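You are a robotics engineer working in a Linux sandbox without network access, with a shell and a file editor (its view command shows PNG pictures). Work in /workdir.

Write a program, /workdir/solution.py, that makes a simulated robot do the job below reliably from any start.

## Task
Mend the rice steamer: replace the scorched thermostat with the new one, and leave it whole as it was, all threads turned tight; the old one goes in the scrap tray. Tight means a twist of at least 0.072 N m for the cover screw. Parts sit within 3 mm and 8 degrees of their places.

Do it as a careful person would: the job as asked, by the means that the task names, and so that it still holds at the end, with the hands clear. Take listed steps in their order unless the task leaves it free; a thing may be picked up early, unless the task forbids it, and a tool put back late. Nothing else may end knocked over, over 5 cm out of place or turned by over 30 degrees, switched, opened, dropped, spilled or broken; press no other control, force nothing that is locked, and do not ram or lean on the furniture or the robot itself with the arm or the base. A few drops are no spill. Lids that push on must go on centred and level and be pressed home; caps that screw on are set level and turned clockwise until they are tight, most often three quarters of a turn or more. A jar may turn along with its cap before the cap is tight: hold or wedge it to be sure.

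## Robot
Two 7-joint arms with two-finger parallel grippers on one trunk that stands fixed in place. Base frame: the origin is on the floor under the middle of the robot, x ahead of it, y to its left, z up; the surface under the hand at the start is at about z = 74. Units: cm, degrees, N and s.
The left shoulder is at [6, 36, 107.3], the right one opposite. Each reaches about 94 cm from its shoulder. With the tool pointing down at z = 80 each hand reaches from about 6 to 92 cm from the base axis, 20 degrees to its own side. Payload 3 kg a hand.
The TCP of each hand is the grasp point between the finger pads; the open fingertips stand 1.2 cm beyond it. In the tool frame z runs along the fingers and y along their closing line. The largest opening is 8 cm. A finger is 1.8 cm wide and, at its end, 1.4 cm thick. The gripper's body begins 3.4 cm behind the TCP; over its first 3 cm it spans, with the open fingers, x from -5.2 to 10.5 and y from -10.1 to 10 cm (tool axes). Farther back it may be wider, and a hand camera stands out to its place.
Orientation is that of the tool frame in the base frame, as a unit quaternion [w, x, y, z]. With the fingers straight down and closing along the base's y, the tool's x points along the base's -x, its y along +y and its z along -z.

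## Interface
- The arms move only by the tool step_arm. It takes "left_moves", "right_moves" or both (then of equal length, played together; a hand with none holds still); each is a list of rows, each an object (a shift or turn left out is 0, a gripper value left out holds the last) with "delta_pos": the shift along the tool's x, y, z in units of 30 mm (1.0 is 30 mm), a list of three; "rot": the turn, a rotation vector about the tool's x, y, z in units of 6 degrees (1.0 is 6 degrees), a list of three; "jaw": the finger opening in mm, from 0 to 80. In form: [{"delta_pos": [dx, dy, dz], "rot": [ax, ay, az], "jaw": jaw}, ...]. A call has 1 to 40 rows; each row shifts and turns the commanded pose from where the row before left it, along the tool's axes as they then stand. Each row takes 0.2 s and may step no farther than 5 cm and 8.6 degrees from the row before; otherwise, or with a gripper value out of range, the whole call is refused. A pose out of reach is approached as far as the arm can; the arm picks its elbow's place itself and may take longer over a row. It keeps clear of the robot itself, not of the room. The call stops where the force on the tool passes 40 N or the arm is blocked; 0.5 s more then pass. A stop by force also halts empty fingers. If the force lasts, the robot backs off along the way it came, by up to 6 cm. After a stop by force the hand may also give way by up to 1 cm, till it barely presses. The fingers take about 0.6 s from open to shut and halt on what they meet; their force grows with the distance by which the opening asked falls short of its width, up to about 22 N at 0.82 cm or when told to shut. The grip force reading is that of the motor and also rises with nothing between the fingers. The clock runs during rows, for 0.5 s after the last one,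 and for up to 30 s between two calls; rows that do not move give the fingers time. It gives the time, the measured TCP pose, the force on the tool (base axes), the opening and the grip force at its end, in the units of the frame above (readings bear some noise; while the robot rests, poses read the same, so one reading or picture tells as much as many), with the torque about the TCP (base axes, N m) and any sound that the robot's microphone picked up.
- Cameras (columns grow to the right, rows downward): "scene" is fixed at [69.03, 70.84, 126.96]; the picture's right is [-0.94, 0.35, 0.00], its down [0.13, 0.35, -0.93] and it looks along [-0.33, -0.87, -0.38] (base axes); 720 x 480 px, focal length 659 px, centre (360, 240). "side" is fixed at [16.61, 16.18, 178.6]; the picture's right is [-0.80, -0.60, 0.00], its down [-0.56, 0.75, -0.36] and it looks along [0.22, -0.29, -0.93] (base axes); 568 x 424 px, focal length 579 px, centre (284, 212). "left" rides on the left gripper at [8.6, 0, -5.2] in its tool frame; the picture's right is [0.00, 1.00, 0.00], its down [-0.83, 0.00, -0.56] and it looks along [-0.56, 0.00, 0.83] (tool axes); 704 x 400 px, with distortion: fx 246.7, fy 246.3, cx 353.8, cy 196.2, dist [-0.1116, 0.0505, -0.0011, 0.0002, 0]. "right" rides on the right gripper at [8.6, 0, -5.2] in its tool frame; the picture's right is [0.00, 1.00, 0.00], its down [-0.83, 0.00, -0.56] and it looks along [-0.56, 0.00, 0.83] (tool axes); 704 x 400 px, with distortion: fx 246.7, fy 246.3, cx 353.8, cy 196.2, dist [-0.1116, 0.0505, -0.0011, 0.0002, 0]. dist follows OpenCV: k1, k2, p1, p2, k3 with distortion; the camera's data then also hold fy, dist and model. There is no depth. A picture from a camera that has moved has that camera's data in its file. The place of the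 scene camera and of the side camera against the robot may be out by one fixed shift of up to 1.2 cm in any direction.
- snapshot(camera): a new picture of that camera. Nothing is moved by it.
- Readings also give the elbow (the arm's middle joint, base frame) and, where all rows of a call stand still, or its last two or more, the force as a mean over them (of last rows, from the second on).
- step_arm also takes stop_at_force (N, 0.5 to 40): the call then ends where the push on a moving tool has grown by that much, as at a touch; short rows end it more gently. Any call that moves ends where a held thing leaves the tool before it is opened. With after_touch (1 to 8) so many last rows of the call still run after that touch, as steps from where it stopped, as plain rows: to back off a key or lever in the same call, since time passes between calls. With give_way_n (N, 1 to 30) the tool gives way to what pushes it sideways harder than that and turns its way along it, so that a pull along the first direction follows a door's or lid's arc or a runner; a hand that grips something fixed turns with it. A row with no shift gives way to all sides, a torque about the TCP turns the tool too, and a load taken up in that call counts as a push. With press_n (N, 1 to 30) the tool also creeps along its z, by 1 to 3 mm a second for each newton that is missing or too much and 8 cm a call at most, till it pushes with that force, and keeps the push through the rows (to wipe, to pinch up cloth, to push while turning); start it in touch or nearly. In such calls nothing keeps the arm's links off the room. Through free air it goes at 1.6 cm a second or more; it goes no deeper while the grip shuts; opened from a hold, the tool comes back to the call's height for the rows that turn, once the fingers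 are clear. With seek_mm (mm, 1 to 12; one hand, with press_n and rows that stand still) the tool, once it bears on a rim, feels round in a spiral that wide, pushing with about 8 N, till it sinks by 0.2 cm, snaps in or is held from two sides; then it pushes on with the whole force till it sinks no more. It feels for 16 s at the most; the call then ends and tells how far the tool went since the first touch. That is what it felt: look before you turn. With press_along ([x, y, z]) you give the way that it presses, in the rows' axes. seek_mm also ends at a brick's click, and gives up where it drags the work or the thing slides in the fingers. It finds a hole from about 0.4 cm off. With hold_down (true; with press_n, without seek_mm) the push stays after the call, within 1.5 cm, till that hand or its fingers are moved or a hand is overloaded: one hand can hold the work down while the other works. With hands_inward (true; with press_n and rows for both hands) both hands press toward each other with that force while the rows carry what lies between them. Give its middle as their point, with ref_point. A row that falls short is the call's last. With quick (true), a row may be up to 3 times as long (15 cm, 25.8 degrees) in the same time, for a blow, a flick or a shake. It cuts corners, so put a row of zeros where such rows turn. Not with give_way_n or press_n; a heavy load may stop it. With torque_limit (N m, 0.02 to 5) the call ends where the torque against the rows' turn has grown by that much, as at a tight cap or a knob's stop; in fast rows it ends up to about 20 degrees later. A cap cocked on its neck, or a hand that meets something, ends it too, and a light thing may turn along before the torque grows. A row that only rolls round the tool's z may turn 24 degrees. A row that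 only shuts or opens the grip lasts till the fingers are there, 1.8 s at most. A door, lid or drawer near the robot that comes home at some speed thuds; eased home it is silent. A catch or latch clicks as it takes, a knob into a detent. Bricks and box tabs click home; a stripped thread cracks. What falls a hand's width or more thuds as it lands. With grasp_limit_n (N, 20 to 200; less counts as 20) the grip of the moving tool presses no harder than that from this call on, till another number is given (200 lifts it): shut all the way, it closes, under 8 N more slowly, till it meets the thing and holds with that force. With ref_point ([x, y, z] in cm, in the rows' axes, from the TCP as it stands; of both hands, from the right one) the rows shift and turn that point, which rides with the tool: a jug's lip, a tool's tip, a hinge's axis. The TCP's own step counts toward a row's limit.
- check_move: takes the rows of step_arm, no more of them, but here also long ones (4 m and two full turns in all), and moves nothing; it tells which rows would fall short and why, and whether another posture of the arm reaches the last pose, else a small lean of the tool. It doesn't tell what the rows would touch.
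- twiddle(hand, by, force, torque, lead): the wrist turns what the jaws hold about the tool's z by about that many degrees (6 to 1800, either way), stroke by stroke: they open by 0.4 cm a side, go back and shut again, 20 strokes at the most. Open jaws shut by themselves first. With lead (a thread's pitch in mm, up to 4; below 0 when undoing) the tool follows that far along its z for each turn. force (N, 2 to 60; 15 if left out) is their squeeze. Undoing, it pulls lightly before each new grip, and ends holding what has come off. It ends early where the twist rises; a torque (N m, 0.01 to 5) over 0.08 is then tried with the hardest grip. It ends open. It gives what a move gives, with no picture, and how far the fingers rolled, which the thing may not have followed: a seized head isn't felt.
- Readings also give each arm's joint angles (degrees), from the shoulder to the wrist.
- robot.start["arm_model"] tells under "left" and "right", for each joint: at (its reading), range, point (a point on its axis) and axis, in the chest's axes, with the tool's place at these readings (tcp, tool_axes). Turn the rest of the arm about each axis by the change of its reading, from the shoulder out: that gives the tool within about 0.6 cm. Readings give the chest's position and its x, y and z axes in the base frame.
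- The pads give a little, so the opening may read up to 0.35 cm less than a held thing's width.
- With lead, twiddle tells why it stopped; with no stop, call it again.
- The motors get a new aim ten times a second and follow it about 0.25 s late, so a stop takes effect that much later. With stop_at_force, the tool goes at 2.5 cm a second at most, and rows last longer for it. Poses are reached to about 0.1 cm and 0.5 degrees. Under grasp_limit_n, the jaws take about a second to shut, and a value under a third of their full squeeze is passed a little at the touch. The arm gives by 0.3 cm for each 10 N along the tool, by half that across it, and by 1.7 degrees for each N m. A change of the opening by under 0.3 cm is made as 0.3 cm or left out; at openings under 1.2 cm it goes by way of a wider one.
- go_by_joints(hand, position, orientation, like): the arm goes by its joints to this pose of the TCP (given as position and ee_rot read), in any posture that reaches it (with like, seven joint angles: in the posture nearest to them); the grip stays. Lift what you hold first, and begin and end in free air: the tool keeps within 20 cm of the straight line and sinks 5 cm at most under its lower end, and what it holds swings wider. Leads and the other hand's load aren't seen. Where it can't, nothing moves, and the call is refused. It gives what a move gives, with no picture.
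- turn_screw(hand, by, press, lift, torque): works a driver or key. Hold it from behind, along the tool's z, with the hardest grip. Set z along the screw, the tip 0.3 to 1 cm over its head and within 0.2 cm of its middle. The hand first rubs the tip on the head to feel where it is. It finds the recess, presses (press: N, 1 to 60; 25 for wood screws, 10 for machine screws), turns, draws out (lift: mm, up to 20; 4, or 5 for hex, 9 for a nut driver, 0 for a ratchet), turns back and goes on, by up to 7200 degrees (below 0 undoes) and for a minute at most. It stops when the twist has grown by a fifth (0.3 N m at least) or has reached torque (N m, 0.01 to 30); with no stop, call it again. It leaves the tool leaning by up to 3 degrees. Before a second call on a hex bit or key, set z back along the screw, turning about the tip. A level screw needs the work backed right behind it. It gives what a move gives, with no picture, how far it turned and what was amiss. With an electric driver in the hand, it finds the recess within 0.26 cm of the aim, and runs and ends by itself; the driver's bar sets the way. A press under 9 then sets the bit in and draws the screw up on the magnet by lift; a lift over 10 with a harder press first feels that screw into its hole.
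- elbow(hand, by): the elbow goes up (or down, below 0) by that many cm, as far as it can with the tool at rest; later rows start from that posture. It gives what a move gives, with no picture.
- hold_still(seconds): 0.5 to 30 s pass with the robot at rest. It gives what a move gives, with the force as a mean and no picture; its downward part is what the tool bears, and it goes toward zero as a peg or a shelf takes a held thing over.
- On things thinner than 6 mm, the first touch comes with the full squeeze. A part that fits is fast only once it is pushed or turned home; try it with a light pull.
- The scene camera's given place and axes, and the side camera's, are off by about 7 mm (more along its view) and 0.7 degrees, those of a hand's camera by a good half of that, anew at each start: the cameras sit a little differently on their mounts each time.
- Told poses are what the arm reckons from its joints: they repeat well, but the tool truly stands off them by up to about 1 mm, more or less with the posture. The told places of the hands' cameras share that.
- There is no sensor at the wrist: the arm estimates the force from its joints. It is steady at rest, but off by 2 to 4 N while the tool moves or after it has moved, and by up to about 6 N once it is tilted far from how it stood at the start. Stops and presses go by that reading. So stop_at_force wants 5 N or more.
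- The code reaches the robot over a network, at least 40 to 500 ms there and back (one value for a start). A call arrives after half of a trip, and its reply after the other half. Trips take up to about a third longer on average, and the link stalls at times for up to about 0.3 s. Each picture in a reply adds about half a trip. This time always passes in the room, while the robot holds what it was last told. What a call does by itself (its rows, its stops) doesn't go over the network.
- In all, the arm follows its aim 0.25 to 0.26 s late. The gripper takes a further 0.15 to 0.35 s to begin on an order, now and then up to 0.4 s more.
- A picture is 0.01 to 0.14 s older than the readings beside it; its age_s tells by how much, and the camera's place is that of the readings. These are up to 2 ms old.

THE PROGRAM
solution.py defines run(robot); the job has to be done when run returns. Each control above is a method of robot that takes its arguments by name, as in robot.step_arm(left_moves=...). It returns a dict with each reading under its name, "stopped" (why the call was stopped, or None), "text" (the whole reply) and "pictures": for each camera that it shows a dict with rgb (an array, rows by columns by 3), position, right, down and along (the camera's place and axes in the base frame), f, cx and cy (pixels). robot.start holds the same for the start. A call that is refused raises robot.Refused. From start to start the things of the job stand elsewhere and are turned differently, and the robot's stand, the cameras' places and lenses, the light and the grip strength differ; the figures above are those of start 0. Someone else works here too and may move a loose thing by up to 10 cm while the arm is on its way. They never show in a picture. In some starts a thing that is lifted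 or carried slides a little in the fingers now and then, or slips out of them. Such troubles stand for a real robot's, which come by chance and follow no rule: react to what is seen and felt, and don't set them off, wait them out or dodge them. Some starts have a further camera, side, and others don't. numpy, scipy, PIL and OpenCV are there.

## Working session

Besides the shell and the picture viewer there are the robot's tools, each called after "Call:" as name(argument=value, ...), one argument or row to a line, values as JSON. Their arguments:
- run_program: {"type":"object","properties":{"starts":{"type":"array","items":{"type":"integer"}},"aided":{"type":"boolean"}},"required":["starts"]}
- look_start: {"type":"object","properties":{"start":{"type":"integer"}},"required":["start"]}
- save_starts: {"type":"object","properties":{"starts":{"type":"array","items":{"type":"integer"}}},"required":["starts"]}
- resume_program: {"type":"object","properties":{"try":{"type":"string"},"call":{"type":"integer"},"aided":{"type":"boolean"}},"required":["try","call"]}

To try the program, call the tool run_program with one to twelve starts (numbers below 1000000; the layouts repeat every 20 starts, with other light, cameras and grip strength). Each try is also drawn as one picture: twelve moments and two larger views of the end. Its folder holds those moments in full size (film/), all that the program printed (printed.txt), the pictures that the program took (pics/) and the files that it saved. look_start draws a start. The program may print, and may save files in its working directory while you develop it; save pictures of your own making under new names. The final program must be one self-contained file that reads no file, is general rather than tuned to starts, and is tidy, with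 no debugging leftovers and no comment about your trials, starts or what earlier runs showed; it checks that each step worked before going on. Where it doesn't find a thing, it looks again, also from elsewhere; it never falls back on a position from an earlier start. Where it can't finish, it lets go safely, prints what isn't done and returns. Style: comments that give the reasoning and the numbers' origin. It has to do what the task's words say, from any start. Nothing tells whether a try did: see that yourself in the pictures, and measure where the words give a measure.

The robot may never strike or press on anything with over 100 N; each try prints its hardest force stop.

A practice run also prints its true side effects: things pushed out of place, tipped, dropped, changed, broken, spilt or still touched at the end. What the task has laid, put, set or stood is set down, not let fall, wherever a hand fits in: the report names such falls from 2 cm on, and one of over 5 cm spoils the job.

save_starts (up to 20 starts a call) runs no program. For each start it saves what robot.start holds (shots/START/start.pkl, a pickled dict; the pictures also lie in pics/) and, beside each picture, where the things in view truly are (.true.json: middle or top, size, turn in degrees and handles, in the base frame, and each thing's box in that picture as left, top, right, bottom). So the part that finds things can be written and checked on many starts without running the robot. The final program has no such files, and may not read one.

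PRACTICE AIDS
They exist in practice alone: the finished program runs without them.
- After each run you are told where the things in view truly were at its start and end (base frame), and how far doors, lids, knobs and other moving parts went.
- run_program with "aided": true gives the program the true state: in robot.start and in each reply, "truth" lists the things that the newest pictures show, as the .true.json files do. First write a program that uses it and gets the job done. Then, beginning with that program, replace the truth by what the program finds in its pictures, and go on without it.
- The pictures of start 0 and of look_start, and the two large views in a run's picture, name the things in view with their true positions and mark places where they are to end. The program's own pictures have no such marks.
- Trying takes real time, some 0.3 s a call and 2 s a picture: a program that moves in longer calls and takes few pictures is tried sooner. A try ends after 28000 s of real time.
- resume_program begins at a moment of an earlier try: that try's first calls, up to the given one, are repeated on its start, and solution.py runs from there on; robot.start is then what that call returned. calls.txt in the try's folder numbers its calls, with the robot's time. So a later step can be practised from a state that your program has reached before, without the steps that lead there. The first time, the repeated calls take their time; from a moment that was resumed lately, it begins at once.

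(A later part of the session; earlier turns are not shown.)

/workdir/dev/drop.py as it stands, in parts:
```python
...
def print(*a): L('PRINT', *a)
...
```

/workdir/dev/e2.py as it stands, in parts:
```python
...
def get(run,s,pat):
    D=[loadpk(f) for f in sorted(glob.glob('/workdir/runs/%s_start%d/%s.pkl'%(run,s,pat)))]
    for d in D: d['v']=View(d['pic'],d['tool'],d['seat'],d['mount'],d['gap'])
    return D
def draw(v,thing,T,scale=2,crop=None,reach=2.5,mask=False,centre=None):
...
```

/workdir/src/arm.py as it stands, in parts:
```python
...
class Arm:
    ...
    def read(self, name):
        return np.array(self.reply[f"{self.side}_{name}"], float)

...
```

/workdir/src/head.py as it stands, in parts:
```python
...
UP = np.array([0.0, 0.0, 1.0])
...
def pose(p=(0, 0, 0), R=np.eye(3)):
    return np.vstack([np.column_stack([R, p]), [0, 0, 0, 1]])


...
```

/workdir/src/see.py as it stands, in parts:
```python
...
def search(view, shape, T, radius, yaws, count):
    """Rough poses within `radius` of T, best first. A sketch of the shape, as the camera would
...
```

Call:
run_program(
  starts=[250,251,252,253,254,255,256,257,258,259,260,262],
  aided=true,
)

```text
start 250: the program ran to its end; ended at 1131 s after 597 calls; force stops 0; side effects: none; picture: runs/063_start250/film.png
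truly, at the start (base frame, cm): new thermostat middle [52.2, -8.7, 77.1], turned 78.0 degrees; rice steamer bottom cover middle [47.8, 8.5, 90.7], turned -90.0 degrees; cover screw middle [47.8, 16.1, 89.9], turned -90.0 degrees; cover screw middle [47.8, 0.9, 89.9], turned -90.0 degrees; scrap top [37.8, -17.0, 75.6], turned -90.0 degrees; rice steamer leaflet middle [76.1, -14.0, 87.3], turned -96.0 degrees; scrap tray middle [37.8, -17.0, 76.6], turned -90.0 degrees; upturned rice steamer middle [46.7, 8.5, 82.9], turned -90.0 degrees; stubby screwdriver middle [31.8, 0.0, 76.8], turned -90.0 degrees; rice steamer job board middle [44.8, 8.5, 75.1], turned -90.0 degrees
truly, at the end (base frame, cm): new thermostat middle [48.0, 8.5, 87.1], turned 157.0 degrees; thermostat spring middle [50.8, 21.0, 76.4], turned -169.0 degrees; switch lever middle [50.8, -23.4, 75.8], turned -90.0 degrees; rice steamer bottom cover middle [50.3, 31.9, 77.1], turned -90.0 degrees; cover screw middle [50.3, 39.5, 76.3], turned 149.0 degrees; cover screw middle [50.3, 24.4, 76.3], turned 134.0 degrees; scorched thermostat middle [38.0, -17.0, 77.5], turned -90.0 degrees; scrap top [37.8, -17.0, 75.6], turned -90.0 degrees; rice steamer leaflet middle [76.1, -14.0, 87.3], turned -96.0 degrees; scrap tray middle [37.8, -17.0, 76.6], turned -90.0 degrees; stubby screwdriver middle [44.4, 2.2, 89.5], turned -102.0 degrees; upturned rice steamer middle [46.9, 8.5, 82.9], turned -90.0 degrees
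take_off_cover  ok t=563..674
take_out_lever  ok t=674..741
put_in new thermostat ok t=818..926
put_back_spring  FAIL the spring cannot be found t=926..992
_lift_driver  FAIL the screwdriver cannot be found t=1041..1124

start 251: the program ran to its end; ended at 1898 s after 947 calls; force stops 0; side effects: none; picture: runs/063_start251/film.png
truly, at the start (base frame, cm): new thermostat middle [58.7, -13.2, 77.1], turned 16.0 degrees; rice steamer bottom cover middle [52.8, 3.5, 90.7], turned -90.0 degrees; cover screw middle [52.8, 11.1, 89.9], turned -90.0 degrees; cover screw middle [52.8, -4.1, 89.9], turned -90.0 degrees; scrap top [42.8, -22.0, 75.6], turned -90.0 degrees; upturned rice steamer middle [51.7, 3.5, 82.9], turned -90.0 degrees; rice steamer leaflet middle [80.0, -25.6, 87.3], turned -86.0 degrees; rice steamer job board middle [49.8, 3.5, 75.1], turned -90.0 degrees; scrap tray middle [42.8, -22.0, 76.6], turned -90.0 degrees
truly, at the end (base frame, cm): new thermostat middle [55.2, -3.3, 86.8], turned 172.0 degrees; thermostat spring middle [54.7, 38.5, 75.8], turned -89.0 degrees; switch lever middle [56.9, -22.2, 75.8], turned 100.0 degrees; rice steamer bottom cover middle [55.4, 26.9, 77.1], turned -90.0 degrees; scorched thermostat middle [43.1, -21.9, 77.5], turned -79.0 degrees; scrap top [42.8, -22.0, 75.6], turned -90.0 degrees; stubby screwdriver middle [37.4, -5.6, 76.8], turned -92.0 degrees; scrap tray middle [42.8, -22.0, 76.6], turned -90.0 degrees; rice steamer job board middle [49.8, 3.5, 75.1], turned -90.0 degrees; upturned rice steamer middle [51.9, 3.5, 82.9], turned -90.0 degrees; rice steamer leaflet middle [80.0, -25.6, 87.3], turned -86.0 degrees
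take_off_cover  ok t=627..761
take_out_lever  FAIL the fingers did not close on the lever t=761..1170
take_out_spring  FAIL the spring cannot be found t=1174..1263
scrap_old  ok t=1268..1487
put_in new thermostat FAIL the new thermostat cannot be found t=1487..1634

start 252: the program ran to its end; ended at 1195 s after 702 calls; force stops 0; side effects: rc worn was dropped, not set down; picture: runs/063_start252/film.png
truly, at the start (base frame, cm): new thermostat middle [66.1, -15.6, 77.1], turned -145.0 degrees; rice steamer bottom cover middle [57.8, 3.5, 90.7], turned -90.0 degrees; cover screw middle [57.8, 11.1, 89.9], turned -90.0 degrees; cover screw middle [57.8, -4.1, 89.9], turned -90.0 degrees; scrap top [47.8, -22.0, 75.6], turned -90.0 degrees; upturned rice steamer middle [56.7, 3.5, 82.9], turned -90.0 degrees; rice steamer job board middle [54.8, 3.5, 75.1], turned -90.0 degrees; rice steamer leaflet middle [85.3, -24.2, 87.3], turned -95.0 degrees; stubby screwdriver middle [41.8, -5.0, 76.8], turned -90.0 degrees; scrap tray middle [47.8, -22.0, 76.6], turned -90.0 degrees
truly, at the end (base frame, cm): new thermostat middle [66.1, -15.6, 77.1], turned -145.0 degrees; thermostat spring middle [46.9, 27.5, 75.8], turned -89.0 degrees; switch lever middle [54.9, 1.2, 86.6], turned -89.0 degrees; rice steamer bottom cover middle [60.1, 26.9, 77.1], turned -90.0 degrees; scorched thermostat middle [56.3, -3.2, 86.9], turned 66.0 degrees; scrap top [47.8, -22.0, 75.6], turned -90.0 degrees; scrap tray middle [47.8, -22.0, 76.6], turned -90.0 degrees; rice steamer leaflet middle [85.3, -24.2, 87.3], turned -95.0 degrees; upturned rice steamer middle [56.8, 3.4, 82.9], turned -90.0 degrees; stubby screwdriver middle [46.2, -0.5, 76.6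], turned -87.0 degrees; rice steamer job board middle [54.8, 3.5, 75.1], turned -90.0 degrees
take_off_cover  ok t=555..620
take_out_lever  FAIL the fingers did not close on the lever t=620..898
take_out_spring  ok t=902..992
scrap_old  FAIL the old thermostat cannot be found t=992..1103
_lift_driver  FAIL there is no room for a hand at the screwdriver t=1130..1191

start 253: the program ran to its end; ended at 1277 s after 767 calls; force stops 0; side effects: none; picture: runs/063_start253/film.png
truly, at the start (base frame, cm): new thermostat middle [62.9, -12.9, 77.1], turned 127.0 degrees; rice steamer bottom cover middle [57.8, 8.5, 90.7], turned -90.0 degrees; cover screw middle [57.8, 16.1, 89.9], turned -90.0 degrees; cover screw middle [57.8, 0.9, 89.9], turned -90.0 degrees; scrap top [47.8, -17.0, 75.6], turned -90.0 degrees; upturned rice steamer middle [56.7, 8.5, 82.9], turned -90.0 degrees; rice steamer job board middle [54.8, 8.5, 75.1], turned -90.0 degrees; stubby screwdriver middle [41.8, 0.0, 76.8], turned -90.0 degrees; scrap tray middle [47.8, -17.0, 76.6], turned -90.0 degrees
truly, at the end (base frame, cm): new thermostat middle [57.8, 8.4, 87.1], turned 146.0 degrees; thermostat spring middle [57.7, 11.6, 86.6], turned -96.0 degrees; switch lever middle [60.9, -23.5, 75.8], turned -90.0 degrees; rice steamer bottom cover middle [60.2, 31.8, 77.1], turned -90.0 degrees; scorched thermostat middle [48.0, -17.0, 77.5], turned -90.0 degrees; scrap top [47.8, -17.0, 75.6], turned -90.0 degrees; stubby screwdriver middle [41.7, 0.1, 76.8], turned -90.0 degrees; scrap tray middle [47.8, -17.0, 76.6], turned -90.0 degrees; rice steamer job board middle [54.8, 8.5, 75.1], turned -90.0 degrees; upturned rice steamer middle [56.8, 8.3, 82.9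], turned -90.0 degrees
take_out_lever  ok t=548..668
put_in new thermostat ok t=740..838
put_back_spring  FAIL the spring slipped out of the fingers t=838..993
_lift_driver  ok t=998..1082
_lift_driver  ok t=1096..1171
_lift_driver  ok t=1185..1262

start 254: the program ran to its end; ended at 1153 s after 712 calls; force stops 0; side effects: none; picture: runs/063_start254/film.png
truly, at the start (base frame, cm): new thermostat middle [65.8, -10.8, 77.1], turned -66.0 degrees; rice steamer bottom cover middle [57.8, 8.5, 90.7], turned -90.0 degrees; cover screw middle [57.8, 16.1, 89.9], turned -90.0 degrees; cover screw middle [57.8, 0.9, 89.9], turned -90.0 degrees; scrap top [53.3, -15.5, 75.6], turned -177.0 degrees; upturned rice steamer middle [56.7, 8.5, 82.9], turned -90.0 degrees; rice steamer job board middle [54.8, 8.5, 75.1], turned -90.0 degrees; scrap tray middle [53.3, -15.5, 76.6], turned -177.0 degrees; stubby screwdriver middle [41.8, 0.0, 76.8], turned -90.0 degrees
truly, at the end (base frame, cm): new thermostat middle [57.8, 8.4, 87.1], turned -65.0 degrees; thermostat spring middle [58.1, 12.3, 86.3], turned -92.0 degrees; switch lever middle [62.8, -23.5, 75.8], turned -90.0 degrees; rice steamer bottom cover middle [60.2, 32.0, 77.1], turned -90.0 degrees; scorched thermostat middle [53.6, -15.3, 77.5], turned -140.0 degrees; scrap top [53.3, -15.5, 75.6], turned -177.0 degrees; stubby screwdriver middle [42.3, 0.1, 76.8], turned -89.0 degrees; scrap tray middle [53.3, -15.5, 76.6], turned -177.0 degrees; rice steamer job board middle [54.8, 8.5, 75.1], turned -90.0 degrees; upturned rice steamer middle [56.8, 8.5, 82.9], turned -90.0 degrees
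take_off_cover  ok t=510..572
take_out_lever  ok t=572..690
scrap_old  ok t=720..778
put_in new thermostat ok t=778..862
put_back_spring  FAIL the fingers did not close on the spring t=862..1022
_lift_driver  ok t=1065..1103

start 255: the program ran to its end; ended at 1543 s after 876 calls; force stops 1, the hardest at 40 N; side effects: rc worn was dropped, not set down; picture: runs/063_start255/film.png
truly, at the start (base frame, cm): new thermostat middle [58.7, -15.7, 77.1], turned -111.0 degrees; rice steamer bottom cover middle [52.8, 3.5, 90.7], turned -90.0 degrees; cover screw middle [52.8, 11.1, 89.9], turned -90.0 degrees; cover screw middle [52.8, -4.1, 89.9], turned -90.0 degrees; scrap top [42.8, -22.0, 75.6], turned -90.0 degrees; scrap tray middle [42.8, -22.0, 76.6], turned -90.0 degrees; upturned rice steamer middle [51.7, 3.5, 82.9], turned -90.0 degrees; rice steamer job board middle [49.8, 3.5, 75.1], turned -90.0 degrees; stubby screwdriver middle [36.8, -5.0, 76.8], turned -90.0 degrees
truly, at the end (base frame, cm): new thermostat middle [52.9, 3.5, 87.1], turned -95.0 degrees; thermostat spring middle [53.0, 3.5, 87.6], turned -89.0 degrees; switch lever middle [52.1, 9.1, 86.3], turned 124.0 degrees; rice steamer bottom cover middle [55.3, 26.9, 77.1], turned -90.0 degrees; cover screw middle [55.2, 34.6, 76.3], turned 86.0 degrees; scorched thermostat middle [43.0, -21.9, 77.5], turned -91.0 degrees; scrap top [42.8, -22.0, 75.6], turned -90.0 degrees; scrap tray middle [42.8, -22.0, 76.6], turned -90.0 degrees; rice steamer leaflet middle [84.9, -25.2, 87.3], turned -102.0 degrees; stubby screwdriver middle [51.2, 3.9, 88.2], turned -16.0 degrees; upturned rice steamer middle [51.8, 3.5, 82.9], turned -90.0 degrees
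take_off_cover  ok t=609..724
take_out_lever  ok t=724..822
take_out_spring  ok t=822..906
scrap_old  ok t=906..1019
put_back_spring  ok t=1068..1163
put_in lever FAIL the lever cannot be found t=1163..1272
_lift_driver  ok t=1278..1357
_lift_driver  ok t=1372..1449
_lift_driver  FAIL the screwdriver cannot be found t=1464..1537

start 256: the program ran to its end; ended at 1289 s after 705 calls; force stops 0; side effects: none; picture: runs/063_start256/film.png
truly, at the start (base frame, cm): new thermostat middle [63.1, -8.9, 77.1], turned -118.0 degrees; rice steamer bottom cover middle [52.8, 8.5, 90.7], turned -90.0 degrees; cover screw middle [52.8, 16.1, 89.9], turned -90.0 degrees; cover screw middle [52.8, 0.9, 89.9], turned -90.0 degrees; scrap top [42.8, -17.0, 75.6], turned -90.0 degrees; scrap tray middle [42.8, -17.0, 76.6], turned -90.0 degrees; upturned rice steamer middle [51.7, 8.5, 82.9], turned -90.0 degrees; stubby screwdriver middle [36.8, 0.0, 76.8], turned -90.0 degrees; rice steamer job board middle [49.8, 8.5, 75.1], turned -90.0 degrees; rice steamer leaflet middle [82.4, -17.7, 87.3], turned -102.0 degrees
truly, at the end (base frame, cm): new thermostat middle [52.8, 8.5, 87.1], turned -119.0 degrees; thermostat spring middle [71.9, 69.0, 75.2], turned -144.0 degrees; switch lever middle [55.9, -23.4, 75.8], turned -90.0 degrees; rice steamer bottom cover middle [55.3, 32.0, 77.1], turned -90.0 degrees; cover screw middle [55.3, 39.6, 76.3], turned 149.0 degrees; cover screw middle [55.2, 24.4, 76.3], turned 133.0 degrees; scorched thermostat middle [42.9, -16.5, 77.5], turned -91.0 degrees; scrap top [42.8, -17.0, 75.6], turned -90.0 degrees; stubby screwdriver middle [36.6, 0.3, 76.6], turned -84.0 degrees; scrap tray middle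 [42.8, -17.0, 76.6], turned -90.0 degrees; rice steamer job board middle [49.8, 8.5, 75.1], turned -90.0 degrees; upturned rice steamer middle [51.8, 8.5, 82.9], turned -90.0 degrees
take_out_lever  ok t=591..717
take_out_spring  FAIL the spring cannot be found t=717..802
scrap_old  ok t=806..873
put_in new thermostat ok t=873..981
_lift_driver  ok t=981..1070
_lift_driver  ok t=1087..1171
_lift_driver  ok t=1187..1272

start 257: the program ran to its end; ended at 1239 s after 764 calls; force stops 0; side effects: none; picture: runs/063_start257/film.png
truly, at the start (base frame, cm): new thermostat middle [56.2, -12.8, 77.1], turned -80.0 degrees; rice steamer bottom cover middle [52.8, 8.5, 90.7], turned -90.0 degrees; cover screw middle [52.8, 16.1, 89.9], turned -90.0 degrees; cover screw middle [52.8, 0.9, 89.9], turned -90.0 degrees; scrap top [42.8, -17.0, 75.6], turned -90.0 degrees; rice steamer leaflet middle [79.4, -20.7, 87.3], turned -94.0 degrees; scrap tray middle [42.8, -17.0, 76.6], turned -90.0 degrees; upturned rice steamer middle [51.7, 8.5, 82.9], turned -90.0 degrees
truly, at the end (base frame, cm): new thermostat middle [52.8, 8.4, 87.1], turned -50.0 degrees; rice steamer bottom cover middle [52.9, 8.5, 90.7], turned -90.0 degrees; cover screw middle [52.8, 16.0, 90.3], turned 160.0 degrees; cover screw middle [52.9, 0.8, 90.3], turned 45.0 degrees; scorched thermostat middle [43.5, -17.1, 77.5], turned -168.0 degrees; scrap top [42.8, -17.0, 75.6], turned -90.0 degrees; stubby screwdriver middle [36.6, 0.2, 76.8], turned -89.0 degrees; scrap tray middle [42.8, -17.0, 76.6], turned -90.0 degrees; rice steamer job board middle [49.8, 8.5, 75.1], turned -90.0 degrees; upturned rice steamer middle [51.8, 8.4, 82.9], turned -90.0 degrees
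take_out_lever  ok t=522..580
scrap_old  ok t=608..716
put_in new thermostat ok t=716..846
put_in lever ok t=888..1000
put_back_cover  ok t=1000..1076
_lift_driver  ok t=1153..1224

start 258: the program ran to its end; ended at 1480 s after 837 calls; force stops 1, the hardest at 40 N; side effects: none; picture: runs/063_start258/film.png
truly, at the start (base frame, cm): new thermostat middle [67.5, -12.0, 77.1], turned 78.0 degrees; rice steamer bottom cover middle [57.8, 8.5, 90.7], turned -90.0 degrees; cover screw middle [57.8, 16.1, 89.9], turned -90.0 degrees; cover screw middle [57.8, 0.9, 89.9], turned -90.0 degrees; scrap top [47.8, -17.0, 75.6], turned -90.0 degrees; upturned rice steamer middle [56.7, 8.5, 82.9], turned -90.0 degrees; scrap tray middle [47.8, -17.0, 76.6], turned -90.0 degrees; rice steamer leaflet middle [88.5, -14.3, 87.3], turned -76.0 degrees; rice steamer job board middle [54.8, 8.5, 75.1], turned -90.0 degrees; stubby screwdriver middle [41.8, 0.0, 76.8], turned -90.0 degrees
truly, at the end (base frame, cm): new thermostat middle [60.3, 1.8, 86.8], turned -42.0 degrees; thermostat spring middle [46.9, 34.5, 75.8], turned -90.0 degrees; switch lever middle [56.4, -0.2, 90.4], turned -90.0 degrees; rice steamer bottom cover middle [60.2, 31.9, 77.1], turned -90.0 degrees; scorched thermostat middle [48.0, -17.0, 77.5], turned -90.0 degrees; scrap top [47.8, -17.0, 75.6], turned -90.0 degrees; stubby screwdriver middle [42.1, 0.4, 76.8], turned -90.0 degrees; scrap tray middle [47.8, -17.0, 76.6], turned -90.0 degrees; rice steamer job board middle [54.8, 8.5, 75.1], turned -90.0 degrees; upturned rice steamer middle [56.9, 8.4, 82.9], turned -90.0 degrees
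take_off_cover  ok t=549..653
take_out_lever  FAIL the fingers were stopped short of the lever t=653..900
scrap_old  ok t=933..1052
put_in new thermostat FAIL the new thermostat cannot be found t=1052..1158
_lift_driver  ok t=1181..1269
_lift_driver  ok t=1285..1368
_lift_driver  ok t=1383..1464

start 259: the program ran to its end; ended at 1675 s after 904 calls; force stops 0; side effects: rc worn was dropped, not set down; picture: runs/063_start259/film.png
truly, at the start (base frame, cm): new thermostat middle [55.7, -6.3, 77.1], turned -14.0 degrees; rice steamer bottom cover middle [47.8, 13.5, 90.7], turned -90.0 degrees; cover screw middle [47.8, 21.1, 89.9], turned -90.0 degrees; cover screw middle [47.8, 5.9, 89.9], turned -90.0 degrees; scrap top [37.8, -12.0, 75.6], turned -90.0 degrees; upturned rice steamer middle [46.7, 13.5, 82.9], turned -90.0 degrees; rice steamer leaflet middle [80.4, -8.7, 87.3], turned -90.0 degrees; rice steamer job board middle [44.8, 13.5, 75.1], turned -90.0 degrees; stubby screwdriver middle [31.8, 5.0, 76.8], turned -90.0 degrees
truly, at the end (base frame, cm): new thermostat middle [47.9, 13.6, 87.1], turned -14.0 degrees; thermostat spring middle [57.8, 29.0, 76.4], turned -149.0 degrees; switch lever middle [45.1, 16.9, 86.3], turned -85.0 degrees; rice steamer bottom cover middle [50.2, 36.9, 77.1], turned -90.0 degrees; scorched thermostat middle [38.0, -12.0, 77.5], turned -90.0 degrees; scrap top [37.8, -12.0, 75.6], turned -90.0 degrees; stubby screwdriver middle [31.7, 5.0, 76.8], turned -90.0 degrees; scrap tray middle [37.8, -12.0, 76.6], turned -90.0 degrees; rice steamer job board middle [44.8, 13.5, 75.1], turned -90.0 degrees; upturned rice steamer middle [46.9, 13.5, 82.9], turned -90.0 degrees
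take_out_lever  FAIL the fingers did not close on the lever t=667..1008
take_out_spring  ok t=1016..1124
scrap_old  ok t=1124..1248
put_back_spring  FAIL the spring cannot be found t=1294..1363
_lift_driver  ok t=1368..1580

start 260: the program ran to its end; ended at 1317 s after 734 calls; force stops 0; side effects: none; picture: runs/063_start260/film.png
truly, at the start (base frame, cm): new thermostat middle [55.3, -11.5, 77.1], turned 156.0 degrees; rice steamer bottom cover middle [47.8, 8.5, 90.7], turned -90.0 degrees; cover screw middle [47.8, 16.1, 89.9], turned -90.0 degrees; cover screw middle [47.8, 0.9, 89.9], turned -90.0 degrees; scrap top [37.8, -17.0, 75.6], turned -90.0 degrees; rice steamer leaflet middle [75.1, -21.4, 87.3], turned -86.0 degrees; upturned rice steamer middle [46.7, 8.5, 82.9], turned -90.0 degrees; rice steamer job board middle [44.8, 8.5, 75.1], turned -90.0 degrees; scrap tray middle [37.8, -17.0, 76.6], turned -90.0 degrees
truly, at the end (base frame, cm): new thermostat middle [47.9, 8.2, 87.1], turned 155.0 degrees; rice steamer bottom cover middle [47.9, 8.3, 90.7], turned -90.0 degrees; cover screw middle [48.0, 15.8, 90.3], turned 148.0 degrees; cover screw middle [47.9, 0.6, 90.3], turned 132.0 degrees; scorched thermostat middle [38.1, -17.1, 77.5], turned -165.0 degrees; scrap top [37.8, -17.0, 75.6], turned -90.0 degrees; stubby screwdriver middle [31.0, -0.2, 76.6], turned -96.0 degrees; scrap tray middle [37.8, -17.0, 76.6], turned -90.0 degrees; rice steamer job board middle [44.8, 8.5, 75.1], turned -90.0 degrees; upturned rice steamer middle [46.9, 8.2, 82.9], turned -90.0 degrees
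scrap_old  ok t=634..770
put_in new thermostat ok t=770..860
put_back_cover  ok t=951..1033
_lift_driver  ok t=1080..1202
_lift_driver  ok t=1217..1301

start 262: the program ran to its end; ended at 1061 s after 526 calls; force stops 0; side effects: none; picture: runs/063_start262/film.png
truly, at the start (base frame, cm): new thermostat middle [57.2, -5.2, 77.1], turned 92.0 degrees; rice steamer bottom cover middle [47.8, 13.5, 90.7], turned -90.0 degrees; cover screw middle [47.8, 21.1, 89.9], turned -90.0 degrees; cover screw middle [47.8, 5.9, 89.9], turned -90.0 degrees; scrap top [37.8, -12.0, 75.6], turned -90.0 degrees; upturned rice steamer middle [46.7, 13.5, 82.9], turned -90.0 degrees; rice steamer leaflet middle [79.6, -13.9, 87.3], turned -99.0 degrees; scrap tray middle [37.8, -12.0, 76.6], turned -90.0 degrees; rice steamer job board middle [44.8, 13.5, 75.1], turned -90.0 degrees
truly, at the end (base frame, cm): new thermostat middle [57.2, -5.2, 77.1], turned 92.0 degrees; thermostat spring middle [38.7, 39.6, 75.8], turned -89.0 degrees; switch lever middle [50.8, -18.5, 75.8], turned -90.0 degrees; rice steamer bottom cover middle [50.2, 36.8, 77.1], turned -90.0 degrees; cover screw middle [50.2, 44.3, 76.3], turned 176.0 degrees; scorched thermostat middle [51.9, 10.3, 87.6], turned 149.0 degrees; scrap top [37.8, -12.0, 75.6], turned -90.0 degrees; stubby screwdriver middle [50.0, 15.8, 87.0], turned 117.0 degrees; rice steamer leaflet middle [79.6, -13.9, 87.3], turned -99.0 degrees; scrap tray middle [37.8, -12.0, 76.6], turned -90.0 degrees; upturned rice steamer middle [46.8, 13.4, 82.9], turned -90.0 degrees; rice steamer job board middle [44.8, 13.5, 75.1], turned -90.0 degrees
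take_off_cover  ok t=578..646
take_out_lever  ok t=646..714
scrap_old  FAIL the fingers were stopped short of the old thermostat t=749..938
_lift_driver  FAIL the screwdriver cannot be found t=964..1054
```

```bash
cd /workdir && cat > dev/t_drops.py <<'E'
import glob,re,sys,collections
tot=collections.Counter()
for f in sorted(sum([glob.glob('/workdir/runs/%s_start*/log.txt'%r) for r in sys.argv[1:]],[])):
    cur=None
    for l in open(f):
        if ' DROP ' in l: cur=dict(d=l.strip()[:70],name=l.split('DROP ')[1].split(' [')[0],land=None,msgs=[],v=None)
        elif cur is None: continue
        elif 'LOOK' in l and cur['v'] is None: cur['v']=l.split()[2][:4]
        elif ('MATCH' in l or 'SPOT' in l or 'MISS' in l) and cur['name'] in l and cur['land'] is None:
            m=re.search(r'(\[[-\d., ]+\] y\S+ t\d+)\s*$',l)
            if m: cur['land']=m.group(1)
        elif 'PRINT' in l and 'slipped' not in l: cur['msgs'].append(l.split('again: ')[-1].strip().replace('the ','')[:38])
        elif 'RESULT' in l:
            ok=' ok' in l; tot[cur['name'],ok]+=1
            c=collections.Counter(cur['msgs'])
            print(f.split('/')[-2][-3:],cur['v'],'OK  ' if ok else 'FAIL',cur['d'],'->',cur['land'],'|','; '.join('%s x%d'%kv for kv in c.items()),'' if ok else l.split('FAIL')[1].strip()); cur=None
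print(sorted(tot.items()))
E
python3 dev/t_drops.py 063 | sed -E 's/ +/ /g' | sort -k3,3 -k6,6 | cut -c1-230
```

```text
[(('cover', True), 9), (('lever', False), 5), (('lever', True), 8), (('new thermostat', False), 2), (('new thermostat', True), 6), (('old thermostat', False), 2), (('old thermostat', True), 8), (('screwdriver', False), 4), (('scre
251 v063 FAIL 795 DROP lever [ 52.3 -10.8 22. ] take-out-lever -> [56.6, -21.7, 75.8] y99.0 t121 | fingers did not close on lever. x6 the fingers did not close on the lever
252 v058 FAIL 649 DROP lever [55.61 -3.67 21.95] take-out-lever -> [55.2, 0.3, 86.8] y-90.0 t16 | fingers did not close on lever. x6 the fingers did not close on the lever
255 v104 FAIL 1192 DROP lever [49.33 3.53 21.87] put-in -> [51.9, 9.1, 86.3] y126.0 t121 | right hand was stopped on its way. x1 the lever cannot be found
258 v059 FAIL 686 DROP lever [56.54 -2.18 22.07] take-out-lever -> [56.2, -0.3, 90.4] y-90.0 t0 | fingers were stopped short of lever. x6 the fingers were stopped short of the lever
259 v057 FAIL 697 DROP lever [44.58 13.57 21.96] take-out-lever -> [45.1, 16.9, 86.3] y-85.0 t0 | fingers did not close on lever. x6 the fingers did not close on the lever
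251 v136 FAIL 1573 DROP new thermostat [52.94 3.57 21.98] put-in -> [55.2, -3.3, 86.8] y172.0 t141 | the new thermostat cannot be found
258 v092 FAIL 1081 DROP new thermostat [57.99 8.47 21.92] put-in -> [60.3, 1.8, 86.8] y-42.0 t141 | the new thermostat cannot be found
252 v091 FAIL 1017 DROP old thermostat [54.84 -3.84 22.02] scrap-old -> [56.3, -3.2, 86.9] y66.0 t132 | the old thermostat cannot be found
262 v056 FAIL 779 DROP old thermostat [43.41 2.54 21.98] scrap-old -> [51.3, 10.4, 87.6] y177.0 t90 | fingers were stopped short of old ther x6 the fingers were stopped short of the old thermostat
250 v090 FAIL 1066 DROP screwdriver [45.05 0.09 31.01] -lift-driver -> [44.4, 2.2, 89.5] y-102.0 t39 | the screwdriver cannot be found
252 v103 FAIL 1156 DROP screwdriver [43.81 -3.22 29.38] -lift-driver -> [46.2, -0.5, 76.6] y-87.0 t78 | there is no room for a hand at the screwdriver
255 v135 FAIL 1485 DROP screwdriver [44.99 -0. 31. ] -lift-driver -> [51.2, 3.9, 88.2] y-16.0 t115 | the screwdriver cannot be found
262 v070 FAIL 993 DROP screwdriver [45.05 -0.04 31. ] -lift-driver -> [50.0, 15.8, 87.0] y117.0 t111 | the screwdriver cannot be found
250 v076 FAIL 937 DROP spring [50.66 22.64 24.37] put-back-spring -> [50.8, 21.0, 76.4] y-169.0 t90 | the spring cannot be found
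251 v101 FAIL 1206 DROP spring [54.78 40.38 27.91] take-out-spring -> [54.7, 38.5, 75.8] y-89.0 t0 | the spring cannot be found
253 v076 FAIL 850 DROP spring [57.86 8.33 22.02] put-back-spring -> [57.7, 11.5, 86.9] y-90.0 t33 | fingers were stopped short of spring. x1; fingers did not close on spring. x5 the spring slipped out of the fingers
254 v082 FAIL 872 DROP spring [57.92 8.3 21.93] put-back-spring -> [57.9, 11.7, 86.6] y-90.0 t14 | fingers did not close on spring. x6 the fingers did not close on the spring
256 v063 FAIL 749 DROP spring [54.47 36.1 27.91] take-out-spring -> [71.9, 69.0, 75.2] y-144.0 t89 | the spring cannot be found
259 v107 FAIL 1306 DROP spring [50.71 24.95 24.28] put-back-spring -> [57.8, 29.0, 76.4] y-149.0 t90 | the spring cannot be found
250 v050 OK 598 DROP cover [50.28 31.92 15.33] take-off-cover -> [50.2, 31.9, 77.1] y-90.0 t0 | 
251 v054 OK 661 DROP cover [53.76 11.42 21.97] take-off-cover -> [53.5, 7.6, 91.2] y-90.0 t3 | 
252 v055 OK 590 DROP cover [60.04 26.91 5.3 ] take-off-cover -> [60.2, 26.9, 77.1] y-91.0 t0 | 
254 v052 OK 543 DROP cover [60.23 31.97 5.2 ] take-off-cover -> [60.2, 31.8, 77.1] y-90.0 t0 | 
255 v056 OK 637 DROP cover [53.61 11.34 22.03] take-off-cover -> [53.3, 7.8, 91.2] y-89.0 t3 | 
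257 v094 OK 1031 DROP cover [55.34 31.91 5.01] put-back-cover -> [55.4, 31.9, 77.1] y-90.0 t0 | 
258 v050 OK 582 DROP cover [60.3 31.85 15.38] take-off-cover -> [60.4, 31.8, 77.1] y-90.0 t0 | 
260 v081 OK 985 DROP cover [50.3 32. 4.92] put-back-cover -> [50.3, 32.0, 77.1] y-90.0 t0 | 
262 v049 OK 608 DROP cover [47.93 13.43 18.59] take-off-cover -> [47.8, 13.4, 90.7] y-90.0 t0 | 
250 v059 OK 711 DROP lever [ 50.74 -23.5 4.07] take-out-lever -> [50.8, -23.4, 75.8] y-91.0 t0 | 
253 v050 OK 580 DROP lever [ 59.07 -16.47 22.2 ] take-out-lever -> [59.2, -16.5, 75.8] y-90.0 t0 | 
254 v055 OK 604 DROP lever [ 62.82 -23.59 22.09] take-out-lever -> [62.8, -23.4, 75.8] y-92.0 t0 | 
255 v065 OK 754 DROP lever [ 54.08 -21.34 22.06] take-out-lever -> [53.9, -19.4, 75.8] y-91.0 t0 | 
256 v051 OK 629 DROP lever [ 55.41 -23.46 11.23] take-out-lever -> [55.6, -23.5, 75.8] y-91.0 t0 | 
257 v052 OK 553 DROP lever [ 55.66 -23.56 4.11] take-out-lever -> [55.6, -23.6, 75.8] y-90.0 t0 | 
257 v079 OK 913 DROP lever [ 55.65 -23.77 22.03] put-in -> [57.3, -24.0, 75.8] y-90.0 t0 | 
262 v052 OK 682 DROP lever [ 50.45 -18.52 4.01] take-out-lever -> [50.8, -18.6, 75.8] y-90.0 t0 | 
250 v067 OK 848 DROP new thermostat [47.82 8.45 22.03] put-in -> [48.6, 5.0, 88.0] y105.0 t11 | 
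253 v067 OK 770 DROP new thermostat [57.82 8.39 17.92] put-in -> [57.9, 8.3, 87.1] y143.0 t0 | 
254 v073 OK 802 DROP new thermostat [ 65.84 -10.86 18.75] put-in -> [66.0, -10.8, 77.1] y-66.0 t0 | 
256 v080 OK 899 DROP new thermostat [62.82 -8.8 21.97] put-in -> [63.2, -8.7, 77.1] y-120.0 t0 | 
257 v067 OK 740 DROP new thermostat [55.1 -5.87 21.94] put-in -> [54.8, -5.2, 77.1] y-50.0 t0 | new thermostat first had to be moved i x1 
260 v065 OK 795 DROP new thermostat [ 55.21 -11.67 18.71] put-in -> [55.3, -11.6, 77.1] y156.0 t0 | 
251 v113 OK 1298 DROP old thermostat [ 45.64 -14.7 22.03] scrap-old -> [47.1, -10.4, 77.1] y-91.0 t0 | old thermostat first had to be moved i x1 
254 v068 OK 743 DROP old thermostat [57.91 8.38 15.39] scrap-old -> [57.9, 8.5, 87.1] y-97.0 t0 | 
255 v082 OK 933 DROP old thermostat [ 42.72 -21.82 15.18] scrap-old -> [42.9, -21.8, 77.5] y-91.0 t0 | 
256 v075 OK 832 DROP old thermostat [52.8 8.43 14.6 ] scrap-old -> [52.8, 8.5, 87.1] y-90.0 t0 | 
257 v056 OK 632 DROP old thermostat [47.11 -6.23 22.04] scrap-old -> [47.4, -5.8, 77.1] y-90.0 t0 | 
258 v081 OK 962 DROP old thermostat [ 47.87 -17.07 15.08] scrap-old -> [47.7, -17.1, 77.5] y-90.0 t0 | 
259 v094 OK 1154 DROP old thermostat [ 37.84 -11.91 11.73] scrap-old -> [37.8, -12.0, 77.5] y-90.0 t0 | 
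260 v053 OK 660 DROP old thermostat [44.96 0.95 21.99] scrap-old -> [45.9, 3.0, 87.6] y-90.0 t0 | 
253 v090 OK 1022 DROP screwdriver [41.74 -2.97 11.96] -lift-driver -> [41.8, -0.2, 76.8] y-90.0 t0 | 
253 v099 OK 1114 DROP screwdriver [41.61 -2.94 4.44] -lift-driver -> [41.7, 0.1, 76.8] y-91.0 t0 | 
253 v108 OK 1204 DROP screwdriver [41.44 -2.93 19.5 ] -lift-driver -> [41.7, 0.0, 76.8] y-91.0 t0 | 
254 v098 OK 1081 DROP screwdriver [42.01 -2.87 4.39] -lift-driver -> [42.0, 0.2, 76.8] y-89.0 t0 | 
255 v117 OK 1302 DROP screwdriver [36.84 -7.63 27.04] -lift-driver -> [37.3, -4.6, 76.8] y-91.0 t0 | 
255 v126 OK 1389 DROP screwdriver [36.74 -7.63 19.54] -lift-driver -> [37.0, -4.9, 76.8] y-90.0 t0 | 
256 v090 OK 1009 DROP screwdriver [36.59 -2.81 27.04] -lift-driver -> [39.2, 0.0, 76.6] y-95.0 t78 | 
256 v099 OK 1108 DROP screwdriver [36.41 -2.74 27.04] -lift-driver -> [36.9, 0.4, 76.6] y-84.0 t78 | 
256 v108 OK 1208 DROP screwdriver [36.08 -2.66 15.73] -lift-driver -> [36.6, 0.3, 76.6] y-85.0 t78 | 
257 v103 OK 1170 DROP screwdriver [36.71 -2.82 11.92] -lift-driver -> [36.8, 0.3, 76.8] y-90.0 t0 | 
258 v108 OK 1207 DROP screwdriver [41.86 -2.84 27.02] -lift-driver -> [42.0, 0.3, 76.8] y-89.0 t0 | 
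258 v117 OK 1306 DROP screwdriver [41.99 -2.77 27.02] -lift-driver -> [42.1, 0.1, 76.8] y-90.0 t0 | 
258 v126 OK 1404 DROP screwdriver [42.09 -2.6 11.94] -lift-driver -> [42.4, 0.3, 76.8] y-90.0 t0 | 
259 v119 OK 1396 DROP screwdriver [37.25 1.29 28.57] -lift-driver -> [37.1, 4.1, 76.8] y-95.0 t22 | screwdriver first had to be moved into x1 
260 v088 OK 1103 DROP screwdriver [36.92 -1.64 28.6 ] -lift-driver -> [35.0, -6.4, 77.5] y-111.0 t102 | screwdriver first had to be moved into x1 
260 v098 OK 1237 DROP screwdriver [31.5 -3.46 27.02] -lift-driver -> [31.7, -0.1, 76.6] y-93.0 t100 | 
252 v082 OK 927 DROP spring [56.35 25.6 27.53] take-out-spring -> [56.6, 23.9, 77.1] y-90.0 t0 | 
255 v074 OK 850 DROP spring [52.81 3.55 26.95] take-out-spring -> [52.9, 3.6, 87.6] y-90.0 t0 | 
255 v095 OK 1079 DROP spring [52.82 3.63 21.97] put-back-spring -> [52.9, 3.6, 87.6] y-90.0 t0 | 
259 v085 OK 1045 DROP spring [52.37 32.57 27.7 ] take-out-spring -> [51.9, 30.7, 77.1] y-94.0 t0 | 
```

```bash
cd /workdir && cat dev/pk.py | head -30; python3 - <<'E'
exec(open('/workdir/dev/e2.py').read())
rows=[]
for s,n0,c in ((253,76,(57.7,11.5,86.9)),(254,82,(57.9,11.7,86.6)),(250,76,(50.8,21.0,76.4)),(259,107,(57.8,29.0,76.4)),(251,101,(54.7,38.5,75.8)),(252,58,(55.2,0.3,86.8)),(259,57,(45.1,16.9,86.3))):
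    ims=[]
    for n in range(n0,n0+6):
        d=get('063',s,'v%03d*'%n)[0]; v=d['v']; T=pose(np.array(c)-d['floor']*UP)
        w=60 if c[2]<80 else 110
        ims.append(cv2.resize(draw(v,None,T,4,(w,w)),(220,220),interpolation=cv2.INTER_AREA))
    rows.append(np.hstack(ims))
cv2.imwrite('/tmp/a.png',np.vstack(rows)[...,::-1])
E
awk '/DROP spring/{f=1} f' runs/063_start251/log.txt | grep -E "MATCH|MISS|SPOT" | head -26 | cut -c1-150
```

```text
import pickle, glob, cv2, numpy as np, os
def loadpk(f):
    d=pickle.load(open(f,'rb')); pic=d['pic']; pic['rgb']=cv2.imdecode(pic.pop('png'),cv2.IMREAD_COLOR); d['file']=f; d['tag']=os.path.basename(f)[:-4]
    return d
def views(start,pat,run='022'):
    return [loadpk(f) for f in sorted(glob.glob('/workdir/runs/%s_start%d/v*_%s.pkl'%(run,start,pat)))]
def tr(d,name):
    o=[t for t in d['truth'] or [] if name in t['name'] and 'centre' in t]
    return o[0] if o else None
def sheet(ims,cols,out,scale=1,labels=None):
    h=max(i.shape[0] for i in ims); w=max(i.shape[1] for i in ims); rows=-(-len(ims)//cols)
    M=np.zeros((rows*h,cols*w,3),np.uint8)
    for k,i in enumerate(ims):
        if i.ndim==2: i=np.dstack([i]*3)
        i=np.ascontiguousarray(np.clip(i,0,255).astype(np.uint8))
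        if labels: cv2.putText(i,str(labels[k]),(4,14),0,0.45/scale if scale<1 else 0.45,(0,0,255),1)
        M[k//cols*h:k//cols*h+i.shape[0],k%cols*w:k%cols*w+i.shape[1]]=i
    if scale!=1: M=cv2.resize(M,None,fx=scale,fy=scale,interpolation=cv2.INTER_AREA if scale<1 else cv2.INTER_CUBIC)
    cv2.imwrite(out,M[:,:,::-1])
 1212   MATCH spring 1 [63.26 24.22  0.  ] y0.0 l0.0 -0.21 spring [54.7, 38.5, 75.8] y-89.0 t0
 1212   MATCH spring 1 [50.82  7.52 11.8 ] y0.0 l0.0 -0.42 spring [54.7, 38.5, 75.8] y-89.0 t0
 1212   MATCH spring 2 [55.39 30.89  1.3 ] y0.0 l0.0 -0.24 spring [54.7, 38.5, 75.8] y-89.0 t0
 1218   MATCH spring 1 [63.16 24.6   0.  ] y0.0 l0.0 -0.16 spring [54.7, 38.5, 75.8] y-89.0 t0
 1218   MATCH spring 1 [53.17  3.49 11.8 ] y0.0 l0.0 -0.44 spring [54.7, 38.5, 75.8] y-89.0 t0
 1218   MATCH spring 2 [59.2  25.95  1.3 ] y0.0 l0.0 -0.17 spring [54.7, 38.5, 75.8] y-89.0 t0
 1224   MATCH spring 1 [54.71 38.34  0.  ] y0.0 l0.0 -0.28 spring [54.7, 38.5, 75.8] y-89.0 t0
 1224   MATCH spring 1 [52.95  3.56 11.8 ] y0.0 l0.0 -0.82 spring [54.7, 38.5, 75.8] y-89.0 t0
 1224   MATCH spring 2 [51.4  25.63  1.3 ] y0.0 l0.0 -0.22 spring [54.7, 38.5, 75.8] y-89.0 t0
 1229   MATCH spring 1 [54.66 38.45  0.  ] y0.0 l0.0 -0.32 spring [54.7, 38.5, 75.8] y-89.0 t0
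 1229   MATCH spring 1 [61.22  7.95 11.8 ] y0.0 l0.0 -0.59 spring [54.7, 38.5, 75.8] y-89.0 t0
 1229   MATCH spring 2 [51.52 28.82  1.3 ] y0.0 l0.0 -0.26 spring [54.7, 38.5, 75.8] y-89.0 t0
 1235   MATCH spring 1 [62.6  30.93  0.  ] y0.0 l0.0 -0.17 spring [54.7, 38.5, 75.8] y-89.0 t0
 1235   MATCH spring 1 [52.92  3.32 11.8 ] y0.0 l0.0 -0.27 spring [54.7, 38.5, 75.8] y-89.0 t0
 1235   MATCH spring 2 [54.72 30.79  1.3 ] y0.0 l0.0 -0.26 spring [54.7, 38.5, 75.8] y-89.0 t0
 1241   MISS spring [54.82 40.37  0.  ] y0.5 l0.0 moved 0.00 [0.2, 0.26, 0.21, 0.26, 0.55, 0.31, 0.31, 0.24, 0.29, 0.28, 0.34, 0.43, 0.49, 0.29, 0.37,
 1244   MISS spring [54.82 40.37  0.  ] y0.5 l0.0 moved 0.00 [0.27, 0.28, 0.25, 0.27, 0.27, 0.37, 0.15, 0.3, 0.19, 0.3, 0.23, 0.24, 0.24, 0.43, 0.42, 
 1249   MISS spring [54.82 40.37  0.  ] y0.5 l0.0 moved 0.00 [0.2, 0.21, 0.15, 0.2, 0.2, 0.18, 0.2, 0.26, 0.22, 0.21, 0.29, 0.29, 0.2, 0.23, 0.59, 0.2
 1254   MISS spring [54.82 40.37  0.  ] y0.5 l0.0 moved 0.00 [0.17, 0.23, 0.21, 0.17, 0.64, 0.34, 0.29, 0.32, 0.18, 0.31, 0.31, 0.32, 0.48, 0.42, 0.34
 1258   MISS spring [54.82 40.37  0.  ] y0.5 l0.0 moved 0.00 [0.17, 0.22, 0.18, 0.19, 0.58, 0.35, 0.33, 0.3, 0.17, 0.33, 0.17, 0.17, 0.22, 0.21, 0.35,
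 1264   MISS spring [54.82 40.37  0.  ] y0.5 l0.0 moved 0.00 [0.24, 0.17, 0.15, 0.18, 0.53, 0.3, 0.3, 0.3, 0.27, 0.28, 0.29, 0.39, 0.49, 0.33, 0.24, 0
 1277   SPOT old thermostat [52.94  3.55 10.  ] y0.1 l0.0 moved 0.02 [0.79, 0.79, 0.09, 0.09, 0.11, 0.08, 0.12] 0.2s scorch [52.9, 3.5, 87.1] y-90.0 t
 1305   MATCH old thermostat 3 [ 47.14 -10.56   0.4 ] y0.0 l0.0 +0.40 scorch [47.1, -10.4, 77.1] y-91.0 t0
 1305   MATCH old thermostat 3 [52.72  2.76 10.  ] y0.0 l0.0 -0.16 scorch [47.1, -10.4, 77.1] y-91.0 t0
 1305   MATCH old thermostat 2 [ 45.26 -15.97   0.4 ] y-2.4 l0.0 -0.25 scorch [47.1, -10.4, 77.1] y-91.0 t0
 1305   MATCH old thermostat 2 [60.41  8.54 10.2 ] y55.1 l0.0 -0.36 scorch [47.1, -10.4, 77.1] y-91.0 t0
```

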